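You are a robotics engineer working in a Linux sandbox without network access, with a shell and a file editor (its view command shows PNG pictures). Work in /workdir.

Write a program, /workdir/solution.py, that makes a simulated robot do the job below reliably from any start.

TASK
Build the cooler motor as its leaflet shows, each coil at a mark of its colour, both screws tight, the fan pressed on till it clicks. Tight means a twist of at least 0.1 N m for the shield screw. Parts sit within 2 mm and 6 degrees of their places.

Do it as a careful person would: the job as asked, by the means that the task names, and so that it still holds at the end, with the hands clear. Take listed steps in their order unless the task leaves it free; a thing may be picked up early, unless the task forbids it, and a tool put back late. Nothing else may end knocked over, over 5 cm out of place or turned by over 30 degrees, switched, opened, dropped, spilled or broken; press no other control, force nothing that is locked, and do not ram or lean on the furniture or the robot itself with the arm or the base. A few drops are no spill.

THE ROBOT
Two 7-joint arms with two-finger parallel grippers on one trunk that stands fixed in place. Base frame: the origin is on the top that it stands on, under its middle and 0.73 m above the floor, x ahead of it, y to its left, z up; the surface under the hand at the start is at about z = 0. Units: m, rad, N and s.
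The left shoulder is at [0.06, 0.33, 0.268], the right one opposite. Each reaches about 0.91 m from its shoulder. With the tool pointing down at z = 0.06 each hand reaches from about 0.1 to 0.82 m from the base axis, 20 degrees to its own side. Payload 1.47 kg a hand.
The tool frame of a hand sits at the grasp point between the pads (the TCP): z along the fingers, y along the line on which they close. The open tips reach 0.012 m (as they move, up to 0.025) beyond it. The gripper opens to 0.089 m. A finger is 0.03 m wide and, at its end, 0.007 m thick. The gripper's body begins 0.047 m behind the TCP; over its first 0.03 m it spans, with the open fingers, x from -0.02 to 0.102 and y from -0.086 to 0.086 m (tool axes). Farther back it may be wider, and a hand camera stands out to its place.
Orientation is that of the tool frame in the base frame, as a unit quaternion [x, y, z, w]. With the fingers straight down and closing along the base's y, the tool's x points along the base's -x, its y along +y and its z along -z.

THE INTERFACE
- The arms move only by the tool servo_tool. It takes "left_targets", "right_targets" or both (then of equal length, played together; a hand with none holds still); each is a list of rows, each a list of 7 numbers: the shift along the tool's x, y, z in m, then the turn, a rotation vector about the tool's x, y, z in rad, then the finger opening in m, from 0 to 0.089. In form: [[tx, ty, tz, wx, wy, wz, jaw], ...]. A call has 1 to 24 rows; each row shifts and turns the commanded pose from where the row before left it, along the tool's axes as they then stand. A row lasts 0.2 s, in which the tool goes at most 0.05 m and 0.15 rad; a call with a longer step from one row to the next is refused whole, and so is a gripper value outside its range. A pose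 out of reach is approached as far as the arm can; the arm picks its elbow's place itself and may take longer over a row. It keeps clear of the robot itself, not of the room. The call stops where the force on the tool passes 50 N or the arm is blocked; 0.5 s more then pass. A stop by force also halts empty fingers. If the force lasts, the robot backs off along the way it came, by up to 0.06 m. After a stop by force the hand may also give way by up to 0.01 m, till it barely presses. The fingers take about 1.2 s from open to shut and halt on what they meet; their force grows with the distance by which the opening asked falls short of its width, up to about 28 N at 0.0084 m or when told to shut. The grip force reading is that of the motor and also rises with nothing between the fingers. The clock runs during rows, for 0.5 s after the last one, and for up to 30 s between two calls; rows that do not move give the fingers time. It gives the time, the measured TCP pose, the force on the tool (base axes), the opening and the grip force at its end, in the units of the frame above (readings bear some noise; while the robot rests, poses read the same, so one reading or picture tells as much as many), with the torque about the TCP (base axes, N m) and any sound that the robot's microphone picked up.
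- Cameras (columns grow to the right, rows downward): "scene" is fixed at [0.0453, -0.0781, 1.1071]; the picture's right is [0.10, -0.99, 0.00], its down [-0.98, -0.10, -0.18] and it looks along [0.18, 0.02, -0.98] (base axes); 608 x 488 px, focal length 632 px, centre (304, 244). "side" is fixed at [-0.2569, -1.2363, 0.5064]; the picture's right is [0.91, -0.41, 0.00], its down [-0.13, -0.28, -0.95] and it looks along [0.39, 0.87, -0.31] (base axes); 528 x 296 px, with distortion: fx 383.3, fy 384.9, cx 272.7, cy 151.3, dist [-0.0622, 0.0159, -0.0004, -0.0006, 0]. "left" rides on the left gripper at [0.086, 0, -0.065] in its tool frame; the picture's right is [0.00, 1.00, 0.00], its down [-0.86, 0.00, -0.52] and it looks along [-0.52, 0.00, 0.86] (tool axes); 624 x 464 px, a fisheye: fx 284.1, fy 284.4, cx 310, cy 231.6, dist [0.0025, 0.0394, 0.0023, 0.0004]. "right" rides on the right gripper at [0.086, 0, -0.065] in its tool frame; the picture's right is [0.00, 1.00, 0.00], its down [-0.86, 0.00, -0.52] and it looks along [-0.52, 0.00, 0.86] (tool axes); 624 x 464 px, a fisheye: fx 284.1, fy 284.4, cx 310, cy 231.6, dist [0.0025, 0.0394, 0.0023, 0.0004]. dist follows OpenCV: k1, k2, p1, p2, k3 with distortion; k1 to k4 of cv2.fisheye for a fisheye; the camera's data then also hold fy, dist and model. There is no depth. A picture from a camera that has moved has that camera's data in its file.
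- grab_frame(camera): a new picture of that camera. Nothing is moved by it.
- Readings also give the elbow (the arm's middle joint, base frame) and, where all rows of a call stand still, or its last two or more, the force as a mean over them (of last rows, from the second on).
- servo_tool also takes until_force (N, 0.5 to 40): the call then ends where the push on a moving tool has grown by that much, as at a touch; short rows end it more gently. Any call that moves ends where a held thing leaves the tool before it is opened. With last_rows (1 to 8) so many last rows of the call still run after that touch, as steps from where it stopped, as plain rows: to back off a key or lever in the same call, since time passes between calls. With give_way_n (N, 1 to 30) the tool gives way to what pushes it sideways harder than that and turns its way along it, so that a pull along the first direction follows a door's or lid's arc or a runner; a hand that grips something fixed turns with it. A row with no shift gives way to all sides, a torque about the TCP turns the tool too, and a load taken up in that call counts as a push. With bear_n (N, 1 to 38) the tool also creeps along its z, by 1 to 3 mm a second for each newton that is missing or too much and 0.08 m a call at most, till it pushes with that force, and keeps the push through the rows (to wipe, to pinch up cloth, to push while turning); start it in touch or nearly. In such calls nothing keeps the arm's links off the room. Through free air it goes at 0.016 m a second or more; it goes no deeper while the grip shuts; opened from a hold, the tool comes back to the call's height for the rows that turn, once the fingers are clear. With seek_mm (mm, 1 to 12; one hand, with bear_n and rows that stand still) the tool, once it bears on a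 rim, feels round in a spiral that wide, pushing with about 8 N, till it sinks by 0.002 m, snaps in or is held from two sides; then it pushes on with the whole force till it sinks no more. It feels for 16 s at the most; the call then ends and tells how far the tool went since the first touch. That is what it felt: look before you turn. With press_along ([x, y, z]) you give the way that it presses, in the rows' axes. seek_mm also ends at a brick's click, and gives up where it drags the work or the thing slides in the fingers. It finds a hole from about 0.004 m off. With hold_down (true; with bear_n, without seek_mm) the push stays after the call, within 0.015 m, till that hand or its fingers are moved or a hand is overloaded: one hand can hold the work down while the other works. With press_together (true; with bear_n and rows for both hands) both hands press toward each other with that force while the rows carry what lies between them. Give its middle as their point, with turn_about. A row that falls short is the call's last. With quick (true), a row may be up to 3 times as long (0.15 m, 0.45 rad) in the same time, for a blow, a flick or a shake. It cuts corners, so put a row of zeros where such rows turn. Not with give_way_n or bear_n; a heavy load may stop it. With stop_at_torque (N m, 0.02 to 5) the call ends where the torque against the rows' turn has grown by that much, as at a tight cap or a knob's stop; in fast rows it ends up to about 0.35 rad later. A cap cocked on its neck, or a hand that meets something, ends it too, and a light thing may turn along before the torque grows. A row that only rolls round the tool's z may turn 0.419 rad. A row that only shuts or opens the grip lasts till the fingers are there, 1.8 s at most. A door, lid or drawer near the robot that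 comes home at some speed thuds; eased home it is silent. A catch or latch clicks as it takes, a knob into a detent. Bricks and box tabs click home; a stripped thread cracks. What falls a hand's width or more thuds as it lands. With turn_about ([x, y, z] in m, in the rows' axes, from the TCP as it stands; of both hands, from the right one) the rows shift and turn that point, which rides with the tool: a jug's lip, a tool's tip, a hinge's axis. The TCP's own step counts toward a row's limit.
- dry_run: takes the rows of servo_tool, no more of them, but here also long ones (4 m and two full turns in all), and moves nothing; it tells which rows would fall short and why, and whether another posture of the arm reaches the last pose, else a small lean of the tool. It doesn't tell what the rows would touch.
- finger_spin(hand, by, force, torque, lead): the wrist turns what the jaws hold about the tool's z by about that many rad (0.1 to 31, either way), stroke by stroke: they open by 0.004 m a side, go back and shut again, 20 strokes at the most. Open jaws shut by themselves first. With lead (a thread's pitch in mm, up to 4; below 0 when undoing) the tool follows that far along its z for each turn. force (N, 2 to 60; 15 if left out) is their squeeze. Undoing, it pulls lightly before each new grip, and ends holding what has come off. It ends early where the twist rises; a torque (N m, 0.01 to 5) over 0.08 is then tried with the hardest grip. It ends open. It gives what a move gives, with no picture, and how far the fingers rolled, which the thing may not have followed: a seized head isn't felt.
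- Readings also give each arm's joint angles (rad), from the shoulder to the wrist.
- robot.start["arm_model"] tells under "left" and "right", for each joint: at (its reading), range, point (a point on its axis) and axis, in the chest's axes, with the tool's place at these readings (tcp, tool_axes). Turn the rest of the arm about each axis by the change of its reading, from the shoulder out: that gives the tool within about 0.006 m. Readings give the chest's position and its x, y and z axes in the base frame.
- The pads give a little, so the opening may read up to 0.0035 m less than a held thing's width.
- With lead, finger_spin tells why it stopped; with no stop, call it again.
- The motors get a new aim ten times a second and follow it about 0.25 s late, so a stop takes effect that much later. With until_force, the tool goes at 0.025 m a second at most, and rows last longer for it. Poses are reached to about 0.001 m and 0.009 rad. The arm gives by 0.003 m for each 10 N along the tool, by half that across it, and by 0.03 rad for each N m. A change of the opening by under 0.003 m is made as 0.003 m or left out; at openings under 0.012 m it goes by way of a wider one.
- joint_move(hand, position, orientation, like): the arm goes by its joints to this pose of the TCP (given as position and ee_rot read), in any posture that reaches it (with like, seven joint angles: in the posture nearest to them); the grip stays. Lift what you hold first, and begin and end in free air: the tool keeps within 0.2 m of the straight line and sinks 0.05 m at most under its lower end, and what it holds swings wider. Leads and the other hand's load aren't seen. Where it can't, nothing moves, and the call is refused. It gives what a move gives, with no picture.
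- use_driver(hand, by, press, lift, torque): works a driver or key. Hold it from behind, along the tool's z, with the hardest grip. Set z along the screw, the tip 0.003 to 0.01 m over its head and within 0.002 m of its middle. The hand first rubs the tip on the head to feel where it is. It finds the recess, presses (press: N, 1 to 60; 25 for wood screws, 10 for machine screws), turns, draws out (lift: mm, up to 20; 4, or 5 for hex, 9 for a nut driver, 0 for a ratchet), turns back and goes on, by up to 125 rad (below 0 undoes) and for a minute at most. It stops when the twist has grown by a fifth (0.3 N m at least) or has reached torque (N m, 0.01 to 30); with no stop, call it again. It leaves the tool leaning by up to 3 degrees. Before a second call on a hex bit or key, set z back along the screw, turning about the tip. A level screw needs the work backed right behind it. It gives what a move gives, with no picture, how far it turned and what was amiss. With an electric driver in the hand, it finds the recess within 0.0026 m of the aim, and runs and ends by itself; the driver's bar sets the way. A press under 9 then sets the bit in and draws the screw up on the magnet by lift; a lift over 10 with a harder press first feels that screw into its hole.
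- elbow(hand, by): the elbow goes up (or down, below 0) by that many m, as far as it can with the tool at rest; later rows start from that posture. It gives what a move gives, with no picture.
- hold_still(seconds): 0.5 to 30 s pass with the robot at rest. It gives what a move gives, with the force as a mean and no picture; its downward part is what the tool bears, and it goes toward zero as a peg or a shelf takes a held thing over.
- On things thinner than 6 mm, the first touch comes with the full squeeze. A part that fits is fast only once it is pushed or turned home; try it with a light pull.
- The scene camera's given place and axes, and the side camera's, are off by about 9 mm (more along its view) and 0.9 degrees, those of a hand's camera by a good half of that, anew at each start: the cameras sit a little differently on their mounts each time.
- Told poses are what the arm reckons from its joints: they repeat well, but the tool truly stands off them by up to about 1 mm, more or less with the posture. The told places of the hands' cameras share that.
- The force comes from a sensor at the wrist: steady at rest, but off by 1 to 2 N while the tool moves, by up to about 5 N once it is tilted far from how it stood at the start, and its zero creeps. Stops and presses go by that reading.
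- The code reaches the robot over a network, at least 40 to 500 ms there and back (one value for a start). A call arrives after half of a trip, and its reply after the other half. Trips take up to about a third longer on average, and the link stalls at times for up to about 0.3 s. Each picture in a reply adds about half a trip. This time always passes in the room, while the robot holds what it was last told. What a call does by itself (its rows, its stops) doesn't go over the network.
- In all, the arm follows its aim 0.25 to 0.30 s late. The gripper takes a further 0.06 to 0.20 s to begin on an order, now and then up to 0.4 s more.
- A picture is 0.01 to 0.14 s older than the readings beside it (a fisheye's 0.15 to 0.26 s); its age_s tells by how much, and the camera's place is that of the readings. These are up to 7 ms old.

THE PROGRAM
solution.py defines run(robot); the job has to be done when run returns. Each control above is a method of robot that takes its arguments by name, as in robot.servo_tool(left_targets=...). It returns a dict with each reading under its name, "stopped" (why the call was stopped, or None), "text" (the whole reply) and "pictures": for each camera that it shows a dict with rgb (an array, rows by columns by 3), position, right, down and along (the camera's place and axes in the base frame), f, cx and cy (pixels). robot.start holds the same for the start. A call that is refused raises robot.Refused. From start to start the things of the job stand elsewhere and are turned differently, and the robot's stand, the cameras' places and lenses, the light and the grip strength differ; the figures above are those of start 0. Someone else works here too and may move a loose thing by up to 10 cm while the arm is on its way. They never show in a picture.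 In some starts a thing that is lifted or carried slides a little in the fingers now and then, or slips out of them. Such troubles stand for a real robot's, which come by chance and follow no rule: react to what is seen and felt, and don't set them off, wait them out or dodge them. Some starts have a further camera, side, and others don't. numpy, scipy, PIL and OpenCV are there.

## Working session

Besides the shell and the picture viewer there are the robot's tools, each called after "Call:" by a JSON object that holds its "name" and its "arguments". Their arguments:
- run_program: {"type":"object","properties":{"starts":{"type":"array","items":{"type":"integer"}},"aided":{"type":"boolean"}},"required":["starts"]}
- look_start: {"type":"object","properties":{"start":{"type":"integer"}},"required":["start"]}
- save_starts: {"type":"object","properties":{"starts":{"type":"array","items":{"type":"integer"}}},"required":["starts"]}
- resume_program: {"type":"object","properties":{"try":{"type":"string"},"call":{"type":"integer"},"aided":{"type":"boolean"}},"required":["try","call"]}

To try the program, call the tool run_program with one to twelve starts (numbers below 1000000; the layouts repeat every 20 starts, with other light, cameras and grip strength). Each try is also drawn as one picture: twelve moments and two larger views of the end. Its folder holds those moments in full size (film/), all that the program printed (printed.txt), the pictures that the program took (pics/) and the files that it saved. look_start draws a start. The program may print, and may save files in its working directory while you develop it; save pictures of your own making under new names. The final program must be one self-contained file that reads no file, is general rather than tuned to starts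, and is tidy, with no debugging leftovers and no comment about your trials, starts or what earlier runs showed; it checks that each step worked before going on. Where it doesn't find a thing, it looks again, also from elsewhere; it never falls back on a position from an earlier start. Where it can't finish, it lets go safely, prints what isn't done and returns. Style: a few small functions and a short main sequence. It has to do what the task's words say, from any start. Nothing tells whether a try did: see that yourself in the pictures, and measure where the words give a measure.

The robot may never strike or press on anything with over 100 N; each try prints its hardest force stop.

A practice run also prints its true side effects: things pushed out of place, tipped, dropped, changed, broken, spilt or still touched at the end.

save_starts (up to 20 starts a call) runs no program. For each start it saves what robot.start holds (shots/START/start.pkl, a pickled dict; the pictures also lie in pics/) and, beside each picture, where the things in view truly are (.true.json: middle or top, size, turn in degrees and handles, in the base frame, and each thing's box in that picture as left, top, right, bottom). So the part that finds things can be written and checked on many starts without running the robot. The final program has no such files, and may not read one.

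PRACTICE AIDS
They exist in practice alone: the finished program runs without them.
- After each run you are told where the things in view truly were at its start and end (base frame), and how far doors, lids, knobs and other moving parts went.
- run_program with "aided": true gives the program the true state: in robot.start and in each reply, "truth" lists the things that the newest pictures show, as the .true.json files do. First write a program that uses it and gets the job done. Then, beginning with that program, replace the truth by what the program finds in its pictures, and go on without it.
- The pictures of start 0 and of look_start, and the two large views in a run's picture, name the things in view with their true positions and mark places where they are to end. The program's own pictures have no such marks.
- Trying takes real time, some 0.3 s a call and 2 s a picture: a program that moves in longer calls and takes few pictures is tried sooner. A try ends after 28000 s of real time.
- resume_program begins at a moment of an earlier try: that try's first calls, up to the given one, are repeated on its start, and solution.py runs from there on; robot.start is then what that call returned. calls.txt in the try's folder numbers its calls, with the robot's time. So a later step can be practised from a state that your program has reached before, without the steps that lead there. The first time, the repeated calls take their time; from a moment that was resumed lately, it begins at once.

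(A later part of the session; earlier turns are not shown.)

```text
truly, at the start (base frame, m): blued spring washer middle [0.24, -0.172, 0.015], turned -90.0 degrees; sealed motor bearing middle [0.24, -0.227, 0.018], turned -90.0 degrees; red pole coil middle [0.174, 0.061, 0.02], turned -109.0 degrees; yellow pole coil middle [0.275, 0.147, 0.02], turned -1.0 degrees; red pole coil middle [0.186, 0.193, 0.02], turned -51.0 degrees; yellow pole coil middle [0.208, 0.127, 0.02], turned 14.0 degrees; red pole coil middle [0.19, 0.246, 0.02], turned -101.0 degrees; yellow pole coil middle [0.329, 0.281, 0.02], turned -179.0 degrees; red pole coil middle [0.189, 0.358, 0.02], turned -145.0 degrees; yellow pole coil middle [0.305, 0.351, 0.02], turned -38.0 degrees; cage rotor middle [0.245, -0.015, 0.042], turned -103.0 degrees; brass rotor spacer middle [0.469, 0.01, 0.005], turned 48.0 degrees; sealed motor bearing middle [0.24, -0.283, 0.018], turned -90.0 degrees; upper motor shield middle [0.435, 0.175, 0.013], turned -10.0 degrees; black water slinger middle [0.232, 0.047, 0.003], turned 48.0 degrees; shield screw middle [0.481, -0.119, 0.004], turned -45.0 degrees
truly, at the end (base frame, m): blued spring washer middle [0.355, 0.01, 0.006], turned 162.0 degrees; sealed motor bearing middle [0.355, 0.01, 0.011], turned -162.0 degrees; red pole coil middle [0.084, 0.103, 0.02], turned -107.0 degrees; yellow pole coil middle [0.275, 0.147, 0.02], turned -1.0 degrees; red pole coil middle [0.186, 0.193, 0.02], turned -51.0 degrees; yellow pole coil middle [0.208, 0.127, 0.02], turned 14.0 degrees; red pole coil middle [0.19, 0.246, 0.02], turned -101.0 degrees; yellow pole coil middle [0.329, 0.281, 0.02], turned -179.0 degrees; red pole coil middle [0.189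, 0.358, 0.02], turned -145.0 degrees; yellow pole coil middle [0.305, 0.351, 0.02], turned -38.0 degrees; cage rotor middle [0.245, -0.015, 0.042], turned -103.0 degrees; brass rotor spacer middle [0.469, 0.01, 0.005], turned 48.0 degrees; sealed motor bearing middle [0.24, -0.283, 0.018], turned -90.0 degrees; upper motor shield middle [0.435, 0.175, 0.013], turned -10.0 degrees; black water slinger middle [0.232, 0.047, 0.003], turned 48.0 degrees; shield screw middle [0.481, -0.119, 0.004], turned -45.0 degrees
66 there is no room for the fingers at the washer; trying again
72 there is no room for the fingers at the washer; trying again
133 the red coil is not where it was; trying again
146 the right arm finds no way; trying again
146 the right arm finds no way; trying again
146 the right arm finds no way; trying again
146 the right arm finds no way; trying again
146 the right arm finds no way; trying again
146 the right arm finds no way; trying again
146 the right arm finds no way
calls 146 t 373.6 real 1192

start 19: the program ran to its end; ended at 2398 s after 832 calls; force stops 1, the hardest at 50 N; side effects: none; picture: runs/032_start19/film.png
truly, at the start (base frame, m): blued spring washer middle [0.24, -0.172, 0.015], turned -90.0 degrees; sealed motor bearing middle [0.24, -0.227, 0.018], turned -90.0 degrees; red pole coil middle [0.208, 0.102, 0.02], turned -123.0 degrees; yellow pole coil middle [0.444, 0.05, 0.02], turned -6.0 degrees; red pole coil middle [0.169, 0.239, 0.02], turned 57.0 degrees; yellow pole coil middle [0.286, 0.141, 0.02], turned 2.0 degrees; red pole coil middle [0.25, 0.233, 0.02], turned -27.0 degrees; yellow pole coil middle [0.281, 0.305, 0.02], turned 0.0 degrees; red pole coil middle [0.163, 0.187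, 0.02], turned -23.0 degrees; yellow pole coil middle [0.197, 0.327, 0.02], turned -143.0 degrees; cage rotor middle [0.23, 0.029, 0.042], turned -46.0 degrees; brass rotor spacer middle [0.241, -0.042, 0.005], turned -10.0 degrees; sealed motor bearing middle [0.24, -0.283, 0.018], turned -90.0 degrees; upper motor shield middle [0.432, 0.189, 0.013], turned -9.0 degrees; black water slinger middle [0.126, 0.001, 0.003], turned 6.0 degrees; shield screw middle [0.291, -0.128, 0.004], turned 23.0 degrees
truly, at the end (base frame, m): sealed motor bearing middle [0.354, 0.01, 0.01], turned -167.0 degrees; red pole coil middle [0.389, 0.012, 0.03], turned 0.0 degrees; yellow pole coil middle [0.331, -0.016, 0.03], turned -136.0 degrees; red pole coil middle [0.319, 0.009, 0.03], turned -179.0 degrees; yellow pole coil middle [0.38, -0.014, 0.03], turned -43.0 degrees; red pole coil middle [0.353, 0.045, 0.03], turned 92.0 degrees; yellow pole coil middle [0.378, 0.037, 0.03], turned 42.0 degrees; red pole coil middle [0.355, -0.025, 0.03], turned -88.0 degrees; yellow pole coil middle [0.329, 0.034, 0.03], turned 137.0 degrees; cage rotor middle [0.354, 0.01, 0.049], turned -3.0 degrees; sealed motor bearing middle [0.354, 0.01, 0.057], turned -56.0 degrees; upper motor shield middle [0.354, 0.01, 0.055], turned -88.0 degrees; black water slinger middle [0.354, 0.01, 0.071], turned -43.0 degrees; shield screw middle [0.356, -0.056, 0.042], turned -109.0 degrees; cream cooling fan middle [0.354, 0.01, 0.087], turned 0.0 degrees
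166 the red coil is not where it was; trying again
515 the shield slipped out; trying again
559 the screw lies otherwise than it seemed; trying again
595 the screw lies otherwise than it seemed; trying again
601 the screw lies otherwise than it seemed; trying again
605 the screw lies otherwise than it seemed; trying again
609 the screw lies otherwise than it seemed; trying again
615 the screw lies otherwise than it seemed; trying again
832 The motor is built.
calls 832 t 2398.2 real 5853
```

```bash
cd /workdir; ls; wc -l src/*.py xdev.py
```

```text
build.sh
cache_020_start13.pkl
cache_020_start16.pkl
cache_020_start2.pkl
cache_020_start3.pkl
cache_021_start0.pkl
cam.py
dev.py
dry_all.pkl
dry_pts.pkl
dry_pts2.pkl
dry_pts3.pkl
e1.py
e10.py
e11.py
e12.py
e2.py
e3.py
e4.py
e5.py
e6.py
e7.py
e8.py
e9.py
lg.py
lib.py
mk.sh
mont.py
o1.txt
o2.txt
off.pkl
old_e_arm.py
pics
pm.py
runs
shots
solution.py
src
start0
t1.py
t10.py
t11.py
t12.py
t13.py
t14.py
t15.py
t16.py
t17.py
t18.py
t19.py
t2.py
t20.py
t21.py
t22.py
t23.py
t24.py
t25.py
t26.py
t27.py
t28.py
t29.py
t3.py
t30.py
t31.py
t32.py
t33.py
t34.py
t35.py
t36.py
t37.py
t38.py
t39.py
t4.py
t40.py
t41.py
t42.py
t43.py
t44.py
t45.py
t46.py
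t47.py
t48.py
t49.py
t5.py
t50.py
t51.py
t6.py
t7.py
t8.py
t9.py
tints.pkl
tints2.pkl
tl.py
top.txt
v
watch.sh
x1.py
x2.py
x_collect.py
x_probe.py
xdev.py
xlib.py
  173 src/a_geometry.py
  134 src/b_things.py
  304 src/c_vision.py
  168 src/d_arm.py
  186 src/e_bench.py
  248 src/f_moves.py
  219 src/g_handling.py
  135 src/h_fitting.py
  140 src/i_driving.py
   40 src/z_main.py
   94 xdev.py
 1841 total
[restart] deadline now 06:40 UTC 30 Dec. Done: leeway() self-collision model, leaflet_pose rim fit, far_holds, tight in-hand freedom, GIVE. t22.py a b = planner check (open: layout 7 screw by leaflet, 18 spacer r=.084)
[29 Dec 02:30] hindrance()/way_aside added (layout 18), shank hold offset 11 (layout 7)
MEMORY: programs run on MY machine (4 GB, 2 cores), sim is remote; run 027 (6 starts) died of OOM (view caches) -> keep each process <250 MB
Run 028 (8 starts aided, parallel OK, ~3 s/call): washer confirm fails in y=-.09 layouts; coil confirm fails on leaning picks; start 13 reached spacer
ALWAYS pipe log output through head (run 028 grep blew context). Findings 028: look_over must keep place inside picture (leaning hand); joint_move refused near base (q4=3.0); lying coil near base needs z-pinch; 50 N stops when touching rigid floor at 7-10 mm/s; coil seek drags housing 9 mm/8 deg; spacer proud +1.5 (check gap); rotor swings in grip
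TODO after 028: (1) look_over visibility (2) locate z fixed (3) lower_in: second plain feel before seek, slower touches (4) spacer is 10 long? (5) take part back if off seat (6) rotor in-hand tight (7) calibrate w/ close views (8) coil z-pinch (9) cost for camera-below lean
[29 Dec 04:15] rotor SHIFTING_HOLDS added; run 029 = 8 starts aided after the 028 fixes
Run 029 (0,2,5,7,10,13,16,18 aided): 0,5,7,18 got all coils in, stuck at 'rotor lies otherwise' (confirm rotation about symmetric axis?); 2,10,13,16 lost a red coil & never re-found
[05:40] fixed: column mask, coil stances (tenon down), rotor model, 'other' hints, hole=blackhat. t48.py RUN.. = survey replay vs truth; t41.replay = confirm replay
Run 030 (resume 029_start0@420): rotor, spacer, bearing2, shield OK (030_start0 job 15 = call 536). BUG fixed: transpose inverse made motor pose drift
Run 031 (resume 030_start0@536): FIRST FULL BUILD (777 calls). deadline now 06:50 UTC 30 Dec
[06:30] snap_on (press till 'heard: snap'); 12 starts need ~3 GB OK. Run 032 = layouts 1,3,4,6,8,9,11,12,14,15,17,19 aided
```

```bash
cd /workdir; cat xdev.py; cat mk.sh build.sh lg.py
```

```text
# ---- development harness
import pickle, time, os, copy, traceback, builtins
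np.set_printoptions(precision=4,suppress=True,linewidth=200)
LOG=open('log.txt','w'); SN=[]; RB=None
def note(*w): builtins.print(f'{RB.n:4d}',*w,file=LOG,flush=True)
class Stop(Exception): pass
TROUBLES=[]; MAXT=14
def print(*w):
    note('!!',*w); builtins.print(RB.n,*w); TROUBLES.append(w)
    if len(TROUBLES)>=MAXT or 'to be seen' in w[0]: raise Stop
class Proxy:
    def __init__(s,robot): s.r=robot; s.start=robot.start; s.Refused=robot.Refused; s.n=0; s.truth=robot.start.get('truth'); s.t=0
    def __getattr__(s,name):
        f=getattr(s.r,name)
        def g(**k):
            s.n+=1
            try: r=f(**k)
            except s.Refused as e: s.n-=1; note('REFUSED',name,k.get('hand'),np.round(k.get('position',0),3),np.round(k.get('orientation',0),2),np.round(k.get('like',0),2),str(e)[:150]); raise
            s.truth=r.get('truth',s.truth); s.t=r.get('t',s.t)
            x=[l[:150] for l in r['text'].split('\n') if l and not l.startswith(('t:','left_','right_','chest','truth','picture','stops so far')) and 'joints allow' not in l]
            if x and name!='grab_frame':
                h='left' if 'left_targets' in k or k.get('hand')=='left' else 'right'
                note('   .',name,h[0],x,np.round(r[h+'_ft_force'],1))
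            return r
        return g
def snap(view,kind,at,tag,n=160):
    p=Patch(view,at[:3,3],1.25*kind.radius+0.006,n); im=np.clip(255*(np.maximum(p.rgb,0)/255)**(1/1.4),0,255).astype(np.uint8)
    f=kind.regions[p.draw(kind.solids,at)[1]]; e=(f!=np.roll(f,1,0))|(f!=np.roll(f,1,1)); im[e]=(im[e]*0.55+np.array([0,255,0])*0.45)
    im[~p.free]=im[~p.free]*0.75+np.array([0,0,50]); im=np.ascontiguousarray(im[::-1,::-1]); cv2.putText(im,f'{RB.n} {tag}',(2,11),0,0.4,(255,255,0),1); SN.append(im)
KN={'washer':WASHER,'bearing':BEARING,'red pole':RED_COIL,'yellow pole':YELLOW_COIL,'rotor spacer':SPACER,'cage rotor':ROTOR,'motor shield':SHIELD,'shield screw':SCREW,'slinger':SLINGER,'fan':FAN,'screwdriver':DRIVER,'frame':HOUSING}
def tru(thing):
    c=[t for t in RB.truth or [] if next((k for n,k in KN.items() if n in t['name']),None) is thing.kind]
    if c:
        t=min(c,key=lambda t:length(thing.place-t['centre'])); note('      true-est',((t['centre']-thing.place)*1e3).round(1),'yaw',t['yaw'],round(heading(thing.at[:3,0])),'tilt',t['tilt'])
VIEWS=[]
def keep(view,tag,things=()):
    pic=dict(view.picture); pic['rgb']=cv2.imencode('.jpg',pic['rgb'],[1,97,cv2.IMWRITE_JPEG_SAMPLING_FACTOR,cv2.IMWRITE_JPEG_SAMPLING_FACTOR_444])[1]; VIEWS.append((RB.n,tag,pic,view.tool,view.offset.copy(),np.packbits(view.free>0),[(t.kind.name,t.at.copy(),t.score,t.fitted) for t in things]))
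def wrap():
    global track_held
    c,t,h,l=Bench.confirm,Bench.track,track_held,Bench.look
    def confirm(s,thing,views):
        try: c(s,thing,views)
        finally: snap(views[-1],thing.kind,thing.at,'conf'); tru(thing)
    def track(s,thing,views,fr):
        at=t(s,thing,views,fr); snap(views[-1],thing.kind,thing.at if at is None else at,'trk' if at is not None else 'LOST'); tru(thing); return at
    def held(arm,view,*a,**k):
        h(arm,view,*a,**k); snap(View(view.picture,view.tool,arm.gap,arm.offset),arm.held.kind,arm.held.at,'held'); tru(arm.held)
    def look(s,arm,reply=None):
        v=l(s,arm,reply)
        if KEEP: keep(v,arm.side,s.things)
        return v
    Bench.confirm,Bench.track,track_held,Bench.look=confirm,track,held,look
def save_state(B,jobs_done):
    st=dict(n=RB.n,done=jobs_done,things=[(t.kind.name,t.at,t.score,t.fitted,t.tried) for t in B.things],area=B.area,marks={k.name:v for k,v in B.marks.items()},
      arms=[{k:v for k,v in a.__dict__.items() if k not in('robot','held')} for a in B.arms],held=[a.held and B.things.index(a.held) for a in B.arms])
    STATES.append(copy.deepcopy(st))
def load_state(B,st):
    K={k.name:k for k in KINDS+(LEAFLET,)}; B.things=[Thing(K[n],*r) for n,*r in st['things']]; B.area=st['area']; B.marks={K[n]:v for n,v in st['marks'].items()}
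    for t in B.things: t.at=pose(Rotation.from_matrix(t.at[:3,:3]).as_matrix(),t.at[:3,3])
    for a,d,h in zip(B.arms,st['arms'],st['held']): a.__dict__.update(d); a.held=None if h is None else B.things[h]
    RB.n=st['n']
STATES=[]; RESUME=None; STOP=99; KEEP=True
real_run=run
def run(robot):
    global RB,persist,Bench
    RB=Proxy(robot); wrap(); p=persist; t0=time.time(); count=[0]; st=None
    if RESUME:
        d,k=RESUME; st=next(s for s in pickle.load(open(f'/workdir/runs/{d}/states.pkl','rb')) if s['done']==k)
        RB.start=pickle.load(open(f"/workdir/shots/{int(d.split('start')[1])%40}/start.pkl",'rb'))
    def top(action,bench,*a,**k):
        if action in (survey,fit,screw_down):
            i=count[0]; count[0]+=1
            if st and i<st['done']: return
            if st and i==st['done']: load_state(bench,st)
            save_state(bench,i); note('===== job',i,'t',RB.t,'real',round(time.time()-t0),'cpu',round(time.process_time()))
            if i>=STOP: raise Stop
        r=p(action,bench,*a,**k)
        if action is survey:
            for t in bench.things: note(t.kind.name,t.place,round(heading(t.at[:3,0])),round(t.at[2,2],2),round(t.score,2))
            note(bench.marks.values())
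        return r
    persist=top
    try: real_run(RB)
    except Stop: pass
    except Exception: builtins.print(traceback.format_exc()[-1500:])
    finally:
        pickle.dump(STATES,open('states.pkl','wb'))
        pickle.dump(VIEWS,open('views.pkl','wb'))
        for k in range(0,len(SN),63):
            part=SN[k:k+63]; part+=[np.zeros_like(SN[0])]*(-len(part)%9)
            cv2.imwrite(f'snap{k//63}.jpg',np.vstack([np.hstack(part[i:i+9]) for i in range(0,len(part),9)])[...,::-1])
        builtins.print('calls',RB.n,'t',RB.t,'real',round(time.time()-t0))
#!/bin/sh
# mk.sh ["python settings"]  -> development solution.py
cd /workdir; ./build.sh; cat lib.py xdev.py > solution.py; echo "$1" >> solution.py; python -m pyflakes solution.py 2>/dev/null | grep -v redefinition; python -c "import ast;ast.parse(open('solution.py').read())"
#!/bin/sh
cd /workdir; cat src/[a-z]_*.py > lib.py
import sys,re
d=sys.argv[1]; a=int(sys.argv[2]) if len(sys.argv)>2 else 0; b=int(sys.argv[3]) if len(sys.argv)>3 else 9999; skip=sys.argv[4] if len(sys.argv)>4 else '^$'
last=None
for l in open(f'runs/{d}/log.txt'):
    try: n=int(l[:4])
    except: continue
    l=re.sub(r"'stops so far[^']*'(, )?",'',l)
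    if re.search(r'\. \w+ \w \[\] ',l) or re.search('===== [a-z ]*$',l): continue
    if not a<=n<=b or re.search(skip,l): continue
    l=re.sub(r'\["stopped in row (\d+) \(\w+ hand\): the force on the tool changed.*?"\]',r'touch@\1',l.rstrip()); l=re.sub(r' +',' ',l).replace('[ ','[').replace(' ]',']')
    if 'true-est' in l: print(' |',l.split('true-est')[1].strip(),end=''); continue
    l=l.replace('the commanded pose is now the measured one','').replace('(the readings are from after the stop)','').replace('np.float64','').replace(' hand): the force on the tool passed its limit at',')').replace('stopped in row','row').replace('it sank and bears again, or is held from two sides','sank')
    key=l.split(' ')[:4]
    if 'move' in key and key[:3]==last: continue
    last=key[:3]; print('\n'+l.strip()[:170],end='')
print()
```

```bash
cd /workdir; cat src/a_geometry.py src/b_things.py
```

```text
"""Builds the cooler motor of the leaflet with two arms and their hand cameras."""
import re
from contextlib import suppress
from dataclasses import dataclass
from functools import lru_cache
from itertools import islice, product

import cv2
import numpy as np
from numpy.linalg import inv as inverse
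from scipy.optimize import least_squares
from scipy.spatial import ConvexHull
from scipy.spatial.transform import Rotation

MM, DOWN = 0.001, np.array([0, 0, -1.0])


# ---------------------------------------------------------------- poses (4 x 4) and solids

def pose(axes=np.eye(3), place=(0, 0, 0)):
    matrix = np.eye(4)
    matrix[:3, :3], matrix[:3, 3] = axes, place
    return matrix


def shift(x=0.0, y=0.0, z=0.0):
    return pose(place=(x, y, z))


def turn(axis, degrees):
    return pose(Rotation.from_euler(axis, degrees, degrees=True).as_matrix())


def carried(at, points):
    return np.asarray(points) @ at[:3, :3].T + at[:3, 3]


def nudged(at, step):
    """The pose moved by step[:3] and turned about its own origin by step[3:], in base axes."""
    return pose(Rotation.from_rotvec(step[3:]).as_matrix() @ at[:3, :3], at[:3, 3] + step[:3])


def step_between(start, end):
    return np.r_[end[:3, 3] - start[:3, 3], Rotation.from_matrix(end[:3, :3] @ start[:3, :3].T).as_rotvec()]


def length(vector):
    return float(np.linalg.norm(vector))


def unit(vector):
    return vector / np.linalg.norm(vector, axis=-1, keepdims=True)


def heading(vector):
    return float(np.degrees(np.arctan2(vector[1], vector[0])))


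def apart(first, second):
    """The level distance between two poses."""
    return length(first[:2, 3] - second[:2, 3])


class Solid:
    """A convex body of one colour, from its corners in mm."""

    def __init__(self, corners, colour, smooth=False):
        self.corners, self.colour, self.smooth = np.array(corners, float) * MM, colour, smooth
        planes = np.unique(ConvexHull(self.corners).equations.round(6), axis=0).astype(np.float32)
        self.normals, self.offsets = planes[:, :3], planes[:, 3]
        self.centre = self.corners.mean(0)
        self.radius = np.linalg.norm(self.corners - self.centre, axis=1).max()
        axis = np.abs(self.normals).argmax(1)
        self.sides = 2 * axis + (self.normals[np.arange(len(axis)), axis] > 0)
        if smooth:
            self.sides[axis < 2] = 0

    def placed(self, at):
        return Solid(carried(at, self.corners) / MM, self.colour, self.smooth)


def rod(colour, z, radius, top_radius=None, x=0.0, y=0.0):
    """An upright cylinder or cone."""
    count = 16 if radius < 10 else 24 if radius < 30 else 48
    angles = np.arange(count) * 2 * np.pi / count
    return Solid([(x + r * np.cos(a), y + r * np.sin(a), height) for a in angles
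                  for r, height in zip((radius, top_radius or radius), z)], colour, smooth=True)


def slab(colour, x, y, z, far_y=None):
    """A box, whose width may change along x."""
    return Solid([(a, b, c) for a, ys in zip(x, (y, far_y or y)) for b in ys for c in z], colour)


def prism(colour, outline, z):
    return Solid([(x, y, height) for x, y in outline for height in z], colour)


def tube(start, end, radius):
    """A cylinder round the line between two points in m, reaching a little past both."""
    axes = Rotation.align_vectors([end - start], [(0, 0, 1)])[0].as_matrix()
    return rod("any", (-0.6 * radius, length(end - start) / MM + 0.6 * radius), radius).placed(pose(axes, start))


def both(half):
    return -half, half


def cast(solids, at, eye, rays):
    """For each unit ray: the distance to the first face met, and that face's number (-1 for none)."""
    eye, rays = carried(inverse(at), eye), (rays @ at[:3, :3]).astype(np.float32)
    depth, face = np.full(len(rays), np.inf, np.float32), np.full(len(rays), -1)
    for solid, number in zip(solids, np.cumsum([0] + [len(solid.sides) for solid in solids])):
        towards = (solid.centre - eye).astype(np.float32)
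        near = np.flatnonzero(towards @ towards - (rays @ towards) ** 2 < solid.radius ** 2)
        slope = solid.normals @ rays[near].T
        reach = -(solid.offsets + solid.normals @ eye.astype(np.float32))[:, None] / (slope + 1e-12)
        entering = np.where(slope < 0, reach, -np.inf)
        first = entering.max(0)
        hit = (first > 0) & (first < np.where(slope > 0, reach, np.inf).min(0)) & (first < depth[near])
        depth[near[hit]] = first[hit]
        face[near[hit]] = number + entering[:, hit].argmax(0)
    return depth, face


def clearance(solids, at, points, enough=0.03):
    """How far the points keep off the solids, up to `enough`; below 0 where one is inside."""
    points, least = carried(inverse(at), points), enough
    for solid in solids:
        near = points[np.linalg.norm(points - solid.centre, axis=1) < solid.radius + least]
        if len(near):
            least = min(least, float((near @ solid.normals.T + solid.offsets).max(1).min()))
    return least


def skin(solids, spacing):
    """Points all over the solids' surfaces."""
    points = []
    for solid in solids:
        for a, b, c in solid.corners[ConvexHull(solid.corners).simplices]:
            count = int(max(length(b - a), length(c - a), length(c - b)) / spacing) + 2
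            u, v = np.mgrid[:count, :count].reshape(2, -1, 1) / (count - 1)
            points.append((a + u * (b - a) + v * (c - a))[(u + v)[:, 0] < 1.001])
    points = np.concatenate(points)
    return points[np.unique((points / spacing * 1.5).round(), axis=0, return_index=True)[1]]


def finger_reach(gap):
    """How far the fingertips stand beyond the TCP at this opening."""
    return float(np.interp(gap, [0.026, 0.036, 0.05, 0.07, 0.089], [0.025, 0.0244, 0.0226, 0.0186, 0.0124]))


@lru_cache(maxsize=None)
def gripper(gap_mm):
    """The gripper in its tool frame: two tips, two fingers, two links, body, box, wrist, camera."""
    half, tip = gap_mm / 2, finger_reach(gap_mm * MM) / MM
    sides = (1, -1)
    return ([slab("tool", both(15), (s * half, s * (half + 7)), (tip - 11, tip)) for s in sides]
            + [slab("tool", both(15), (s * half, s * (half + 12.5)), (tip - 47, tip - 11)) for s in sides]
            + [Solid([(x, s * y, z) for x in both(13) for y, z in (
                (half + 2, tip - 40), (half + 22, tip - 33), (50 + 0.38 * gap_mm, -42),
                (50 + 0.38 * gap_mm, -68), (8, -68))], "tool") for s in sides]
            + [Solid([(s * x, y, z) for s in sides for y in both(52)
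                      for x, z in ((22, -47), (35, -62), (35, -155))], "tool"),
               slab("tool", (-52, -30), both(18), (-112, -75)),
               rod("tool", (-250, -155), 46),
               slab("tool", (30, 108), both(18), (-110, -47))])


@lru_cache(maxsize=None)
def gripper_skin(gap_mm):
    solids = gripper(gap_mm)
    return np.concatenate([skin(solids[:4], 0.004), skin(solids[4:], 0.012)])


# ---------------------------------------------------------------- the things of the job (sizes in mm)

@dataclass(eq=False)
class Kind:
    """A shape about its own middle, the ways it can rest (a tilt, and turns to try), the turns that leave it
    looking the same, its telltale colour and the size of the spot that has it, and how many of it there are."""
    name: str
    solids: list
    stances: list = ()
    twins: list = (np.eye(4),)
    key: str = "any"
    spot: float = 8
    count: int = 1

    def __post_init__(self):
        self.corners = np.concatenate([solid.corners for solid in self.solids])
        self.radius = np.linalg.norm(self.corners, axis=1).max()
        self.skins = [skin([solid], 0.03) if solid.radius > 0.06 else solid.corners for solid in self.solids]
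        self.normals = np.concatenate([solid.normals for solid in self.solids])
        faces = [(solid.colour, side) for solid in self.solids for side in solid.sides]
        self.colours = np.array([colour for colour, _ in faces] + ["none"])
        self.regions = np.array([faces.index(face) for face in faces] + [-1])

    def foot(self, at):
        return carried(at, self.corners)[:, 2].min()

    def resting(self, at, floor=0.0):
        """The pose, lowered or raised till the shape stands on a floor of that height."""
        return shift(z=floor - self.foot(at)) @ at

    def poses(self, place, floor=0.0, stance=0):
        tilt, angles = self.stances[stance]
        return [self.resting(shift(*place) @ turn("z", angle) @ tilt, floor) for angle in angles]

    def stance_of(self, at):
        return int(np.argmax([max((at @ twin)[2, :3] @ tilt[2, :3] for twin in self.twins) for tilt, _ in self.stances]))

    def nearest_twin(self, at, wanted):
        return max((at @ twin for twin in self.twins), key=lambda twin: (twin * wanted)[:3, :3].sum())


def ring(colour, radius, half, bore, bore_colour="hole"):
    return [rod(colour, both(half), radius), rod(bore_colour, both(half + 0.02), bore)]


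def coil(tape):
    return [slab("iron", (-12.7, -9.6), both(7.5), both(12)),
            slab("white", (-9.5, -8.1), both(9.7), both(17.5)),
            slab("copper", (-8.1, 7.3), both(9.4), both(18.8), both(12.4)),
            slab(tape, (-5.6, 4.9), both(10.5), both(20), both(12.9)),
            slab("iron", (7.3, 13.3), both(2.9), both(12), both(5.1))]


def around(solid, angles):
    return [solid.placed(turn("z", angle)) for angle in angles]


def turns(step, span=360):
    return range(0, span, step)


def twins(step, flips=(0,)):
    return [turn("z", angle) @ turn("x", flip) for angle in turns(step) for flip in flips]


UPRIGHT, LYING = np.eye(4), turn("y", 90)
RING_STANCES, RING_TWINS = [(UPRIGHT, [0]), (LYING, turns(20, 180))], twins(15, (0, 180))
COIL_STANCES = [(UPRIGHT, turns(15)), (turn("y", -90), turns(15, 180)), (turn("y", 90), turns(15, 180)),
                *[(turn("x", 90) @ turn("z", roll), turns(15)) for roll in (-12.9, -129.4)]]
ON_ITS_SIDE = 3  # the last of these in which a coil is set down
MARK_RADIUS, MARK_HEIGHT, LUG_RADIUS, COIL_RADIUS, PEG_HEIGHT = 0.0527, 0.0422, 0.066, 0.035, 0.014

WASHER = Kind("washer", ring("blue", 13, 1, 7.7, "any"), RING_STANCES[:1], RING_TWINS, "blue")
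BEARING = Kind("bearing", [rod("steel", both(4), 13), rod("seal", both(4.01), 11), rod("steel", both(4.02), 6.8),
                           rod("hole", both(4.03), 5.2)], RING_STANCES, RING_TWINS, "seal", 7, 2)
RED_COIL = Kind("red coil", coil("red"), COIL_STANCES, twins(360, (0, 180)), "red", 8, 4)
YELLOW_COIL = Kind("yellow coil", coil("yellow"), COIL_STANCES, twins(360, (0, 180)), "yellow", 8, 4)
ROTOR = Kind("rotor", [rod("core", (-32.5, -6.5), 21.8), rod("grey", (-34.2, -4.8), 20), rod("steel", (-42.2, 26.8), 5),
                       rod("steel", (26.8, 42.2), 4)],
             [(UPRIGHT, [0]), (turn("y", 28), turns(20)), (LYING, turns(15))], twins(15), "grey", 12)
SPACER = Kind("spacer", ring("brass", 8, 4.5, 5.2), RING_STANCES, RING_TWINS, "brass", 5)
SHIELD = Kind("shield", [rod("teal", (-13, 0), 56), rod("teal", (0, 5), 56, 19), rod("teal", (5, 13), 19),
                         rod("hole", (13, 13.02), 6)]
              + [solid for y in both(66) for solid in (rod("teal", (-13, -5), 7.5, y=y),
                                                       rod("any", (-5, -4.98), 3.4, y=y))]
              + [slab("teal", both(5), both(66), (-13, -5.05))], [(UPRIGHT, turns(6, 180))], twins(180), "teal", 30)
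SCREW = Kind("screw", [rod("screw", (8, 12), 5.5), rod("screw", (-12, 8), 3)],
             [(turn("y", 81), turns(20)), (turn("y", 180), [0])], twins(15), "screw", 5, 2)
SLINGER = Kind("slinger", ring("black", 13, 3, 4, "any"), RING_STANCES, RING_TWINS, "black")
FAN = Kind("fan", [rod("cream", both(10), 12), rod("any", both(10.02), 4.2)]
           + around(prism("cream", [(x, s * y) for x, y in ((11, 4.5), (33, 12), (42, 6.5)) for s in (1, -1)], (-6, -3)),
                    turns(60)),
           [(UPRIGHT, turns(10, 60))], twins(60), "cream", 20)
DRIVER = Kind("driver", [rod("red", (-102, -96), 10, 14.5), rod("red", (-96, -85), 14.5, 16), rod("black", (-85, -50), 16),
                         rod("black", (-50, -23), 16, 12.5), rod("red", (-23, 0), 12.5), rod("any", (0, 99), 3),
                         rod("any", (99, 102), 3, 0.8)],
              [(turn("y", 93.7), turns(6))], twins(90), "black", 12)
HOUSING = Kind("housing", [rod("teal", (-21, -16), 55)] + [rod("teal", both(21), 7.5, y=y) for y in both(66)]
               + around(slab("teal", (13.6, 50), both(5.7), (-16, -11), both(20.8)), turns(45))
               + [solid for s in (1, -1) for solid in around(prism("stator", [
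                   (43.5, s * 3.9), (43.5, s * 18), (50.8, s * 21), (53.1, s * 14.4), (54.5, s * 7.7)], (-11, 21)), turns(45))]
               + around(slab("stator", (49, 54.8), both(7.7), (-11, 21)), turns(45))
               + around(slab("red", (50.3, 54.8), both(6.1), (21, 21.2)), turns(90))
               + around(slab("yellow", (50.3, 54.8), both(6.1), (21, 21.2)), (45, 135, 225, 315)),
               [(UPRIGHT, turns(6, 180))], twins(180), "teal", 25)
BLOCK = Kind("block", [slab("brown", both(25), both(75), both(7.5)), slab("any", both(11), both(97), (-7.5, -3))],
             [(UPRIGHT, turns(6, 180))], twins(180), "brown", 25)
RAIL = Kind("rail", [slab("laden", both(17.5), both(85), both(4)), slab("tab", both(11), both(107), (-4, 0.5)),
                     slab("laden", both(9), both(71), (4, 10))], [(UPRIGHT, turns(6, 180))], twins(180), "brown", 25)
LEAFLET = Kind("leaflet", [Solid([(x, y, z) for y in both(210) for x, z in ((-97, -132), (97, -132), (58, 133))],
                                 "card"), slab("any", both(105), both(215), (-132, -131))], [(UPRIGHT, range(-40, 41, 4))], key="card", spot=80)
BIT = Kind("driver's bit", [rod("any", (57, 99), 3), rod("any", (99, 102), 3, 1.2)])
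POST = Kind("post", [rod("any", (0, 45), 52), slab("any", (-40, 62), both(30), (45, 125)), rod("any", (125, 600), 22)])
COLUMN = Kind("arm's column", [rod("any", (0, 12), 65), rod("any", (12, 300), 50),
                               rod("any", (0, 40), 35, x=-75)])


@dataclass(eq=False)
class Thing:
    kind: Kind
    at: np.ndarray
    score: float = 0.0
    fitted: bool = False  # a part of the motor by now
    tried: tuple = ()  # tool poses from which it was reached for

    @property
    def place(self):
        return self.at[:3, 3]

    @property
    def top(self):
        return carried(self.at, self.kind.corners)[:, 2].max()
```

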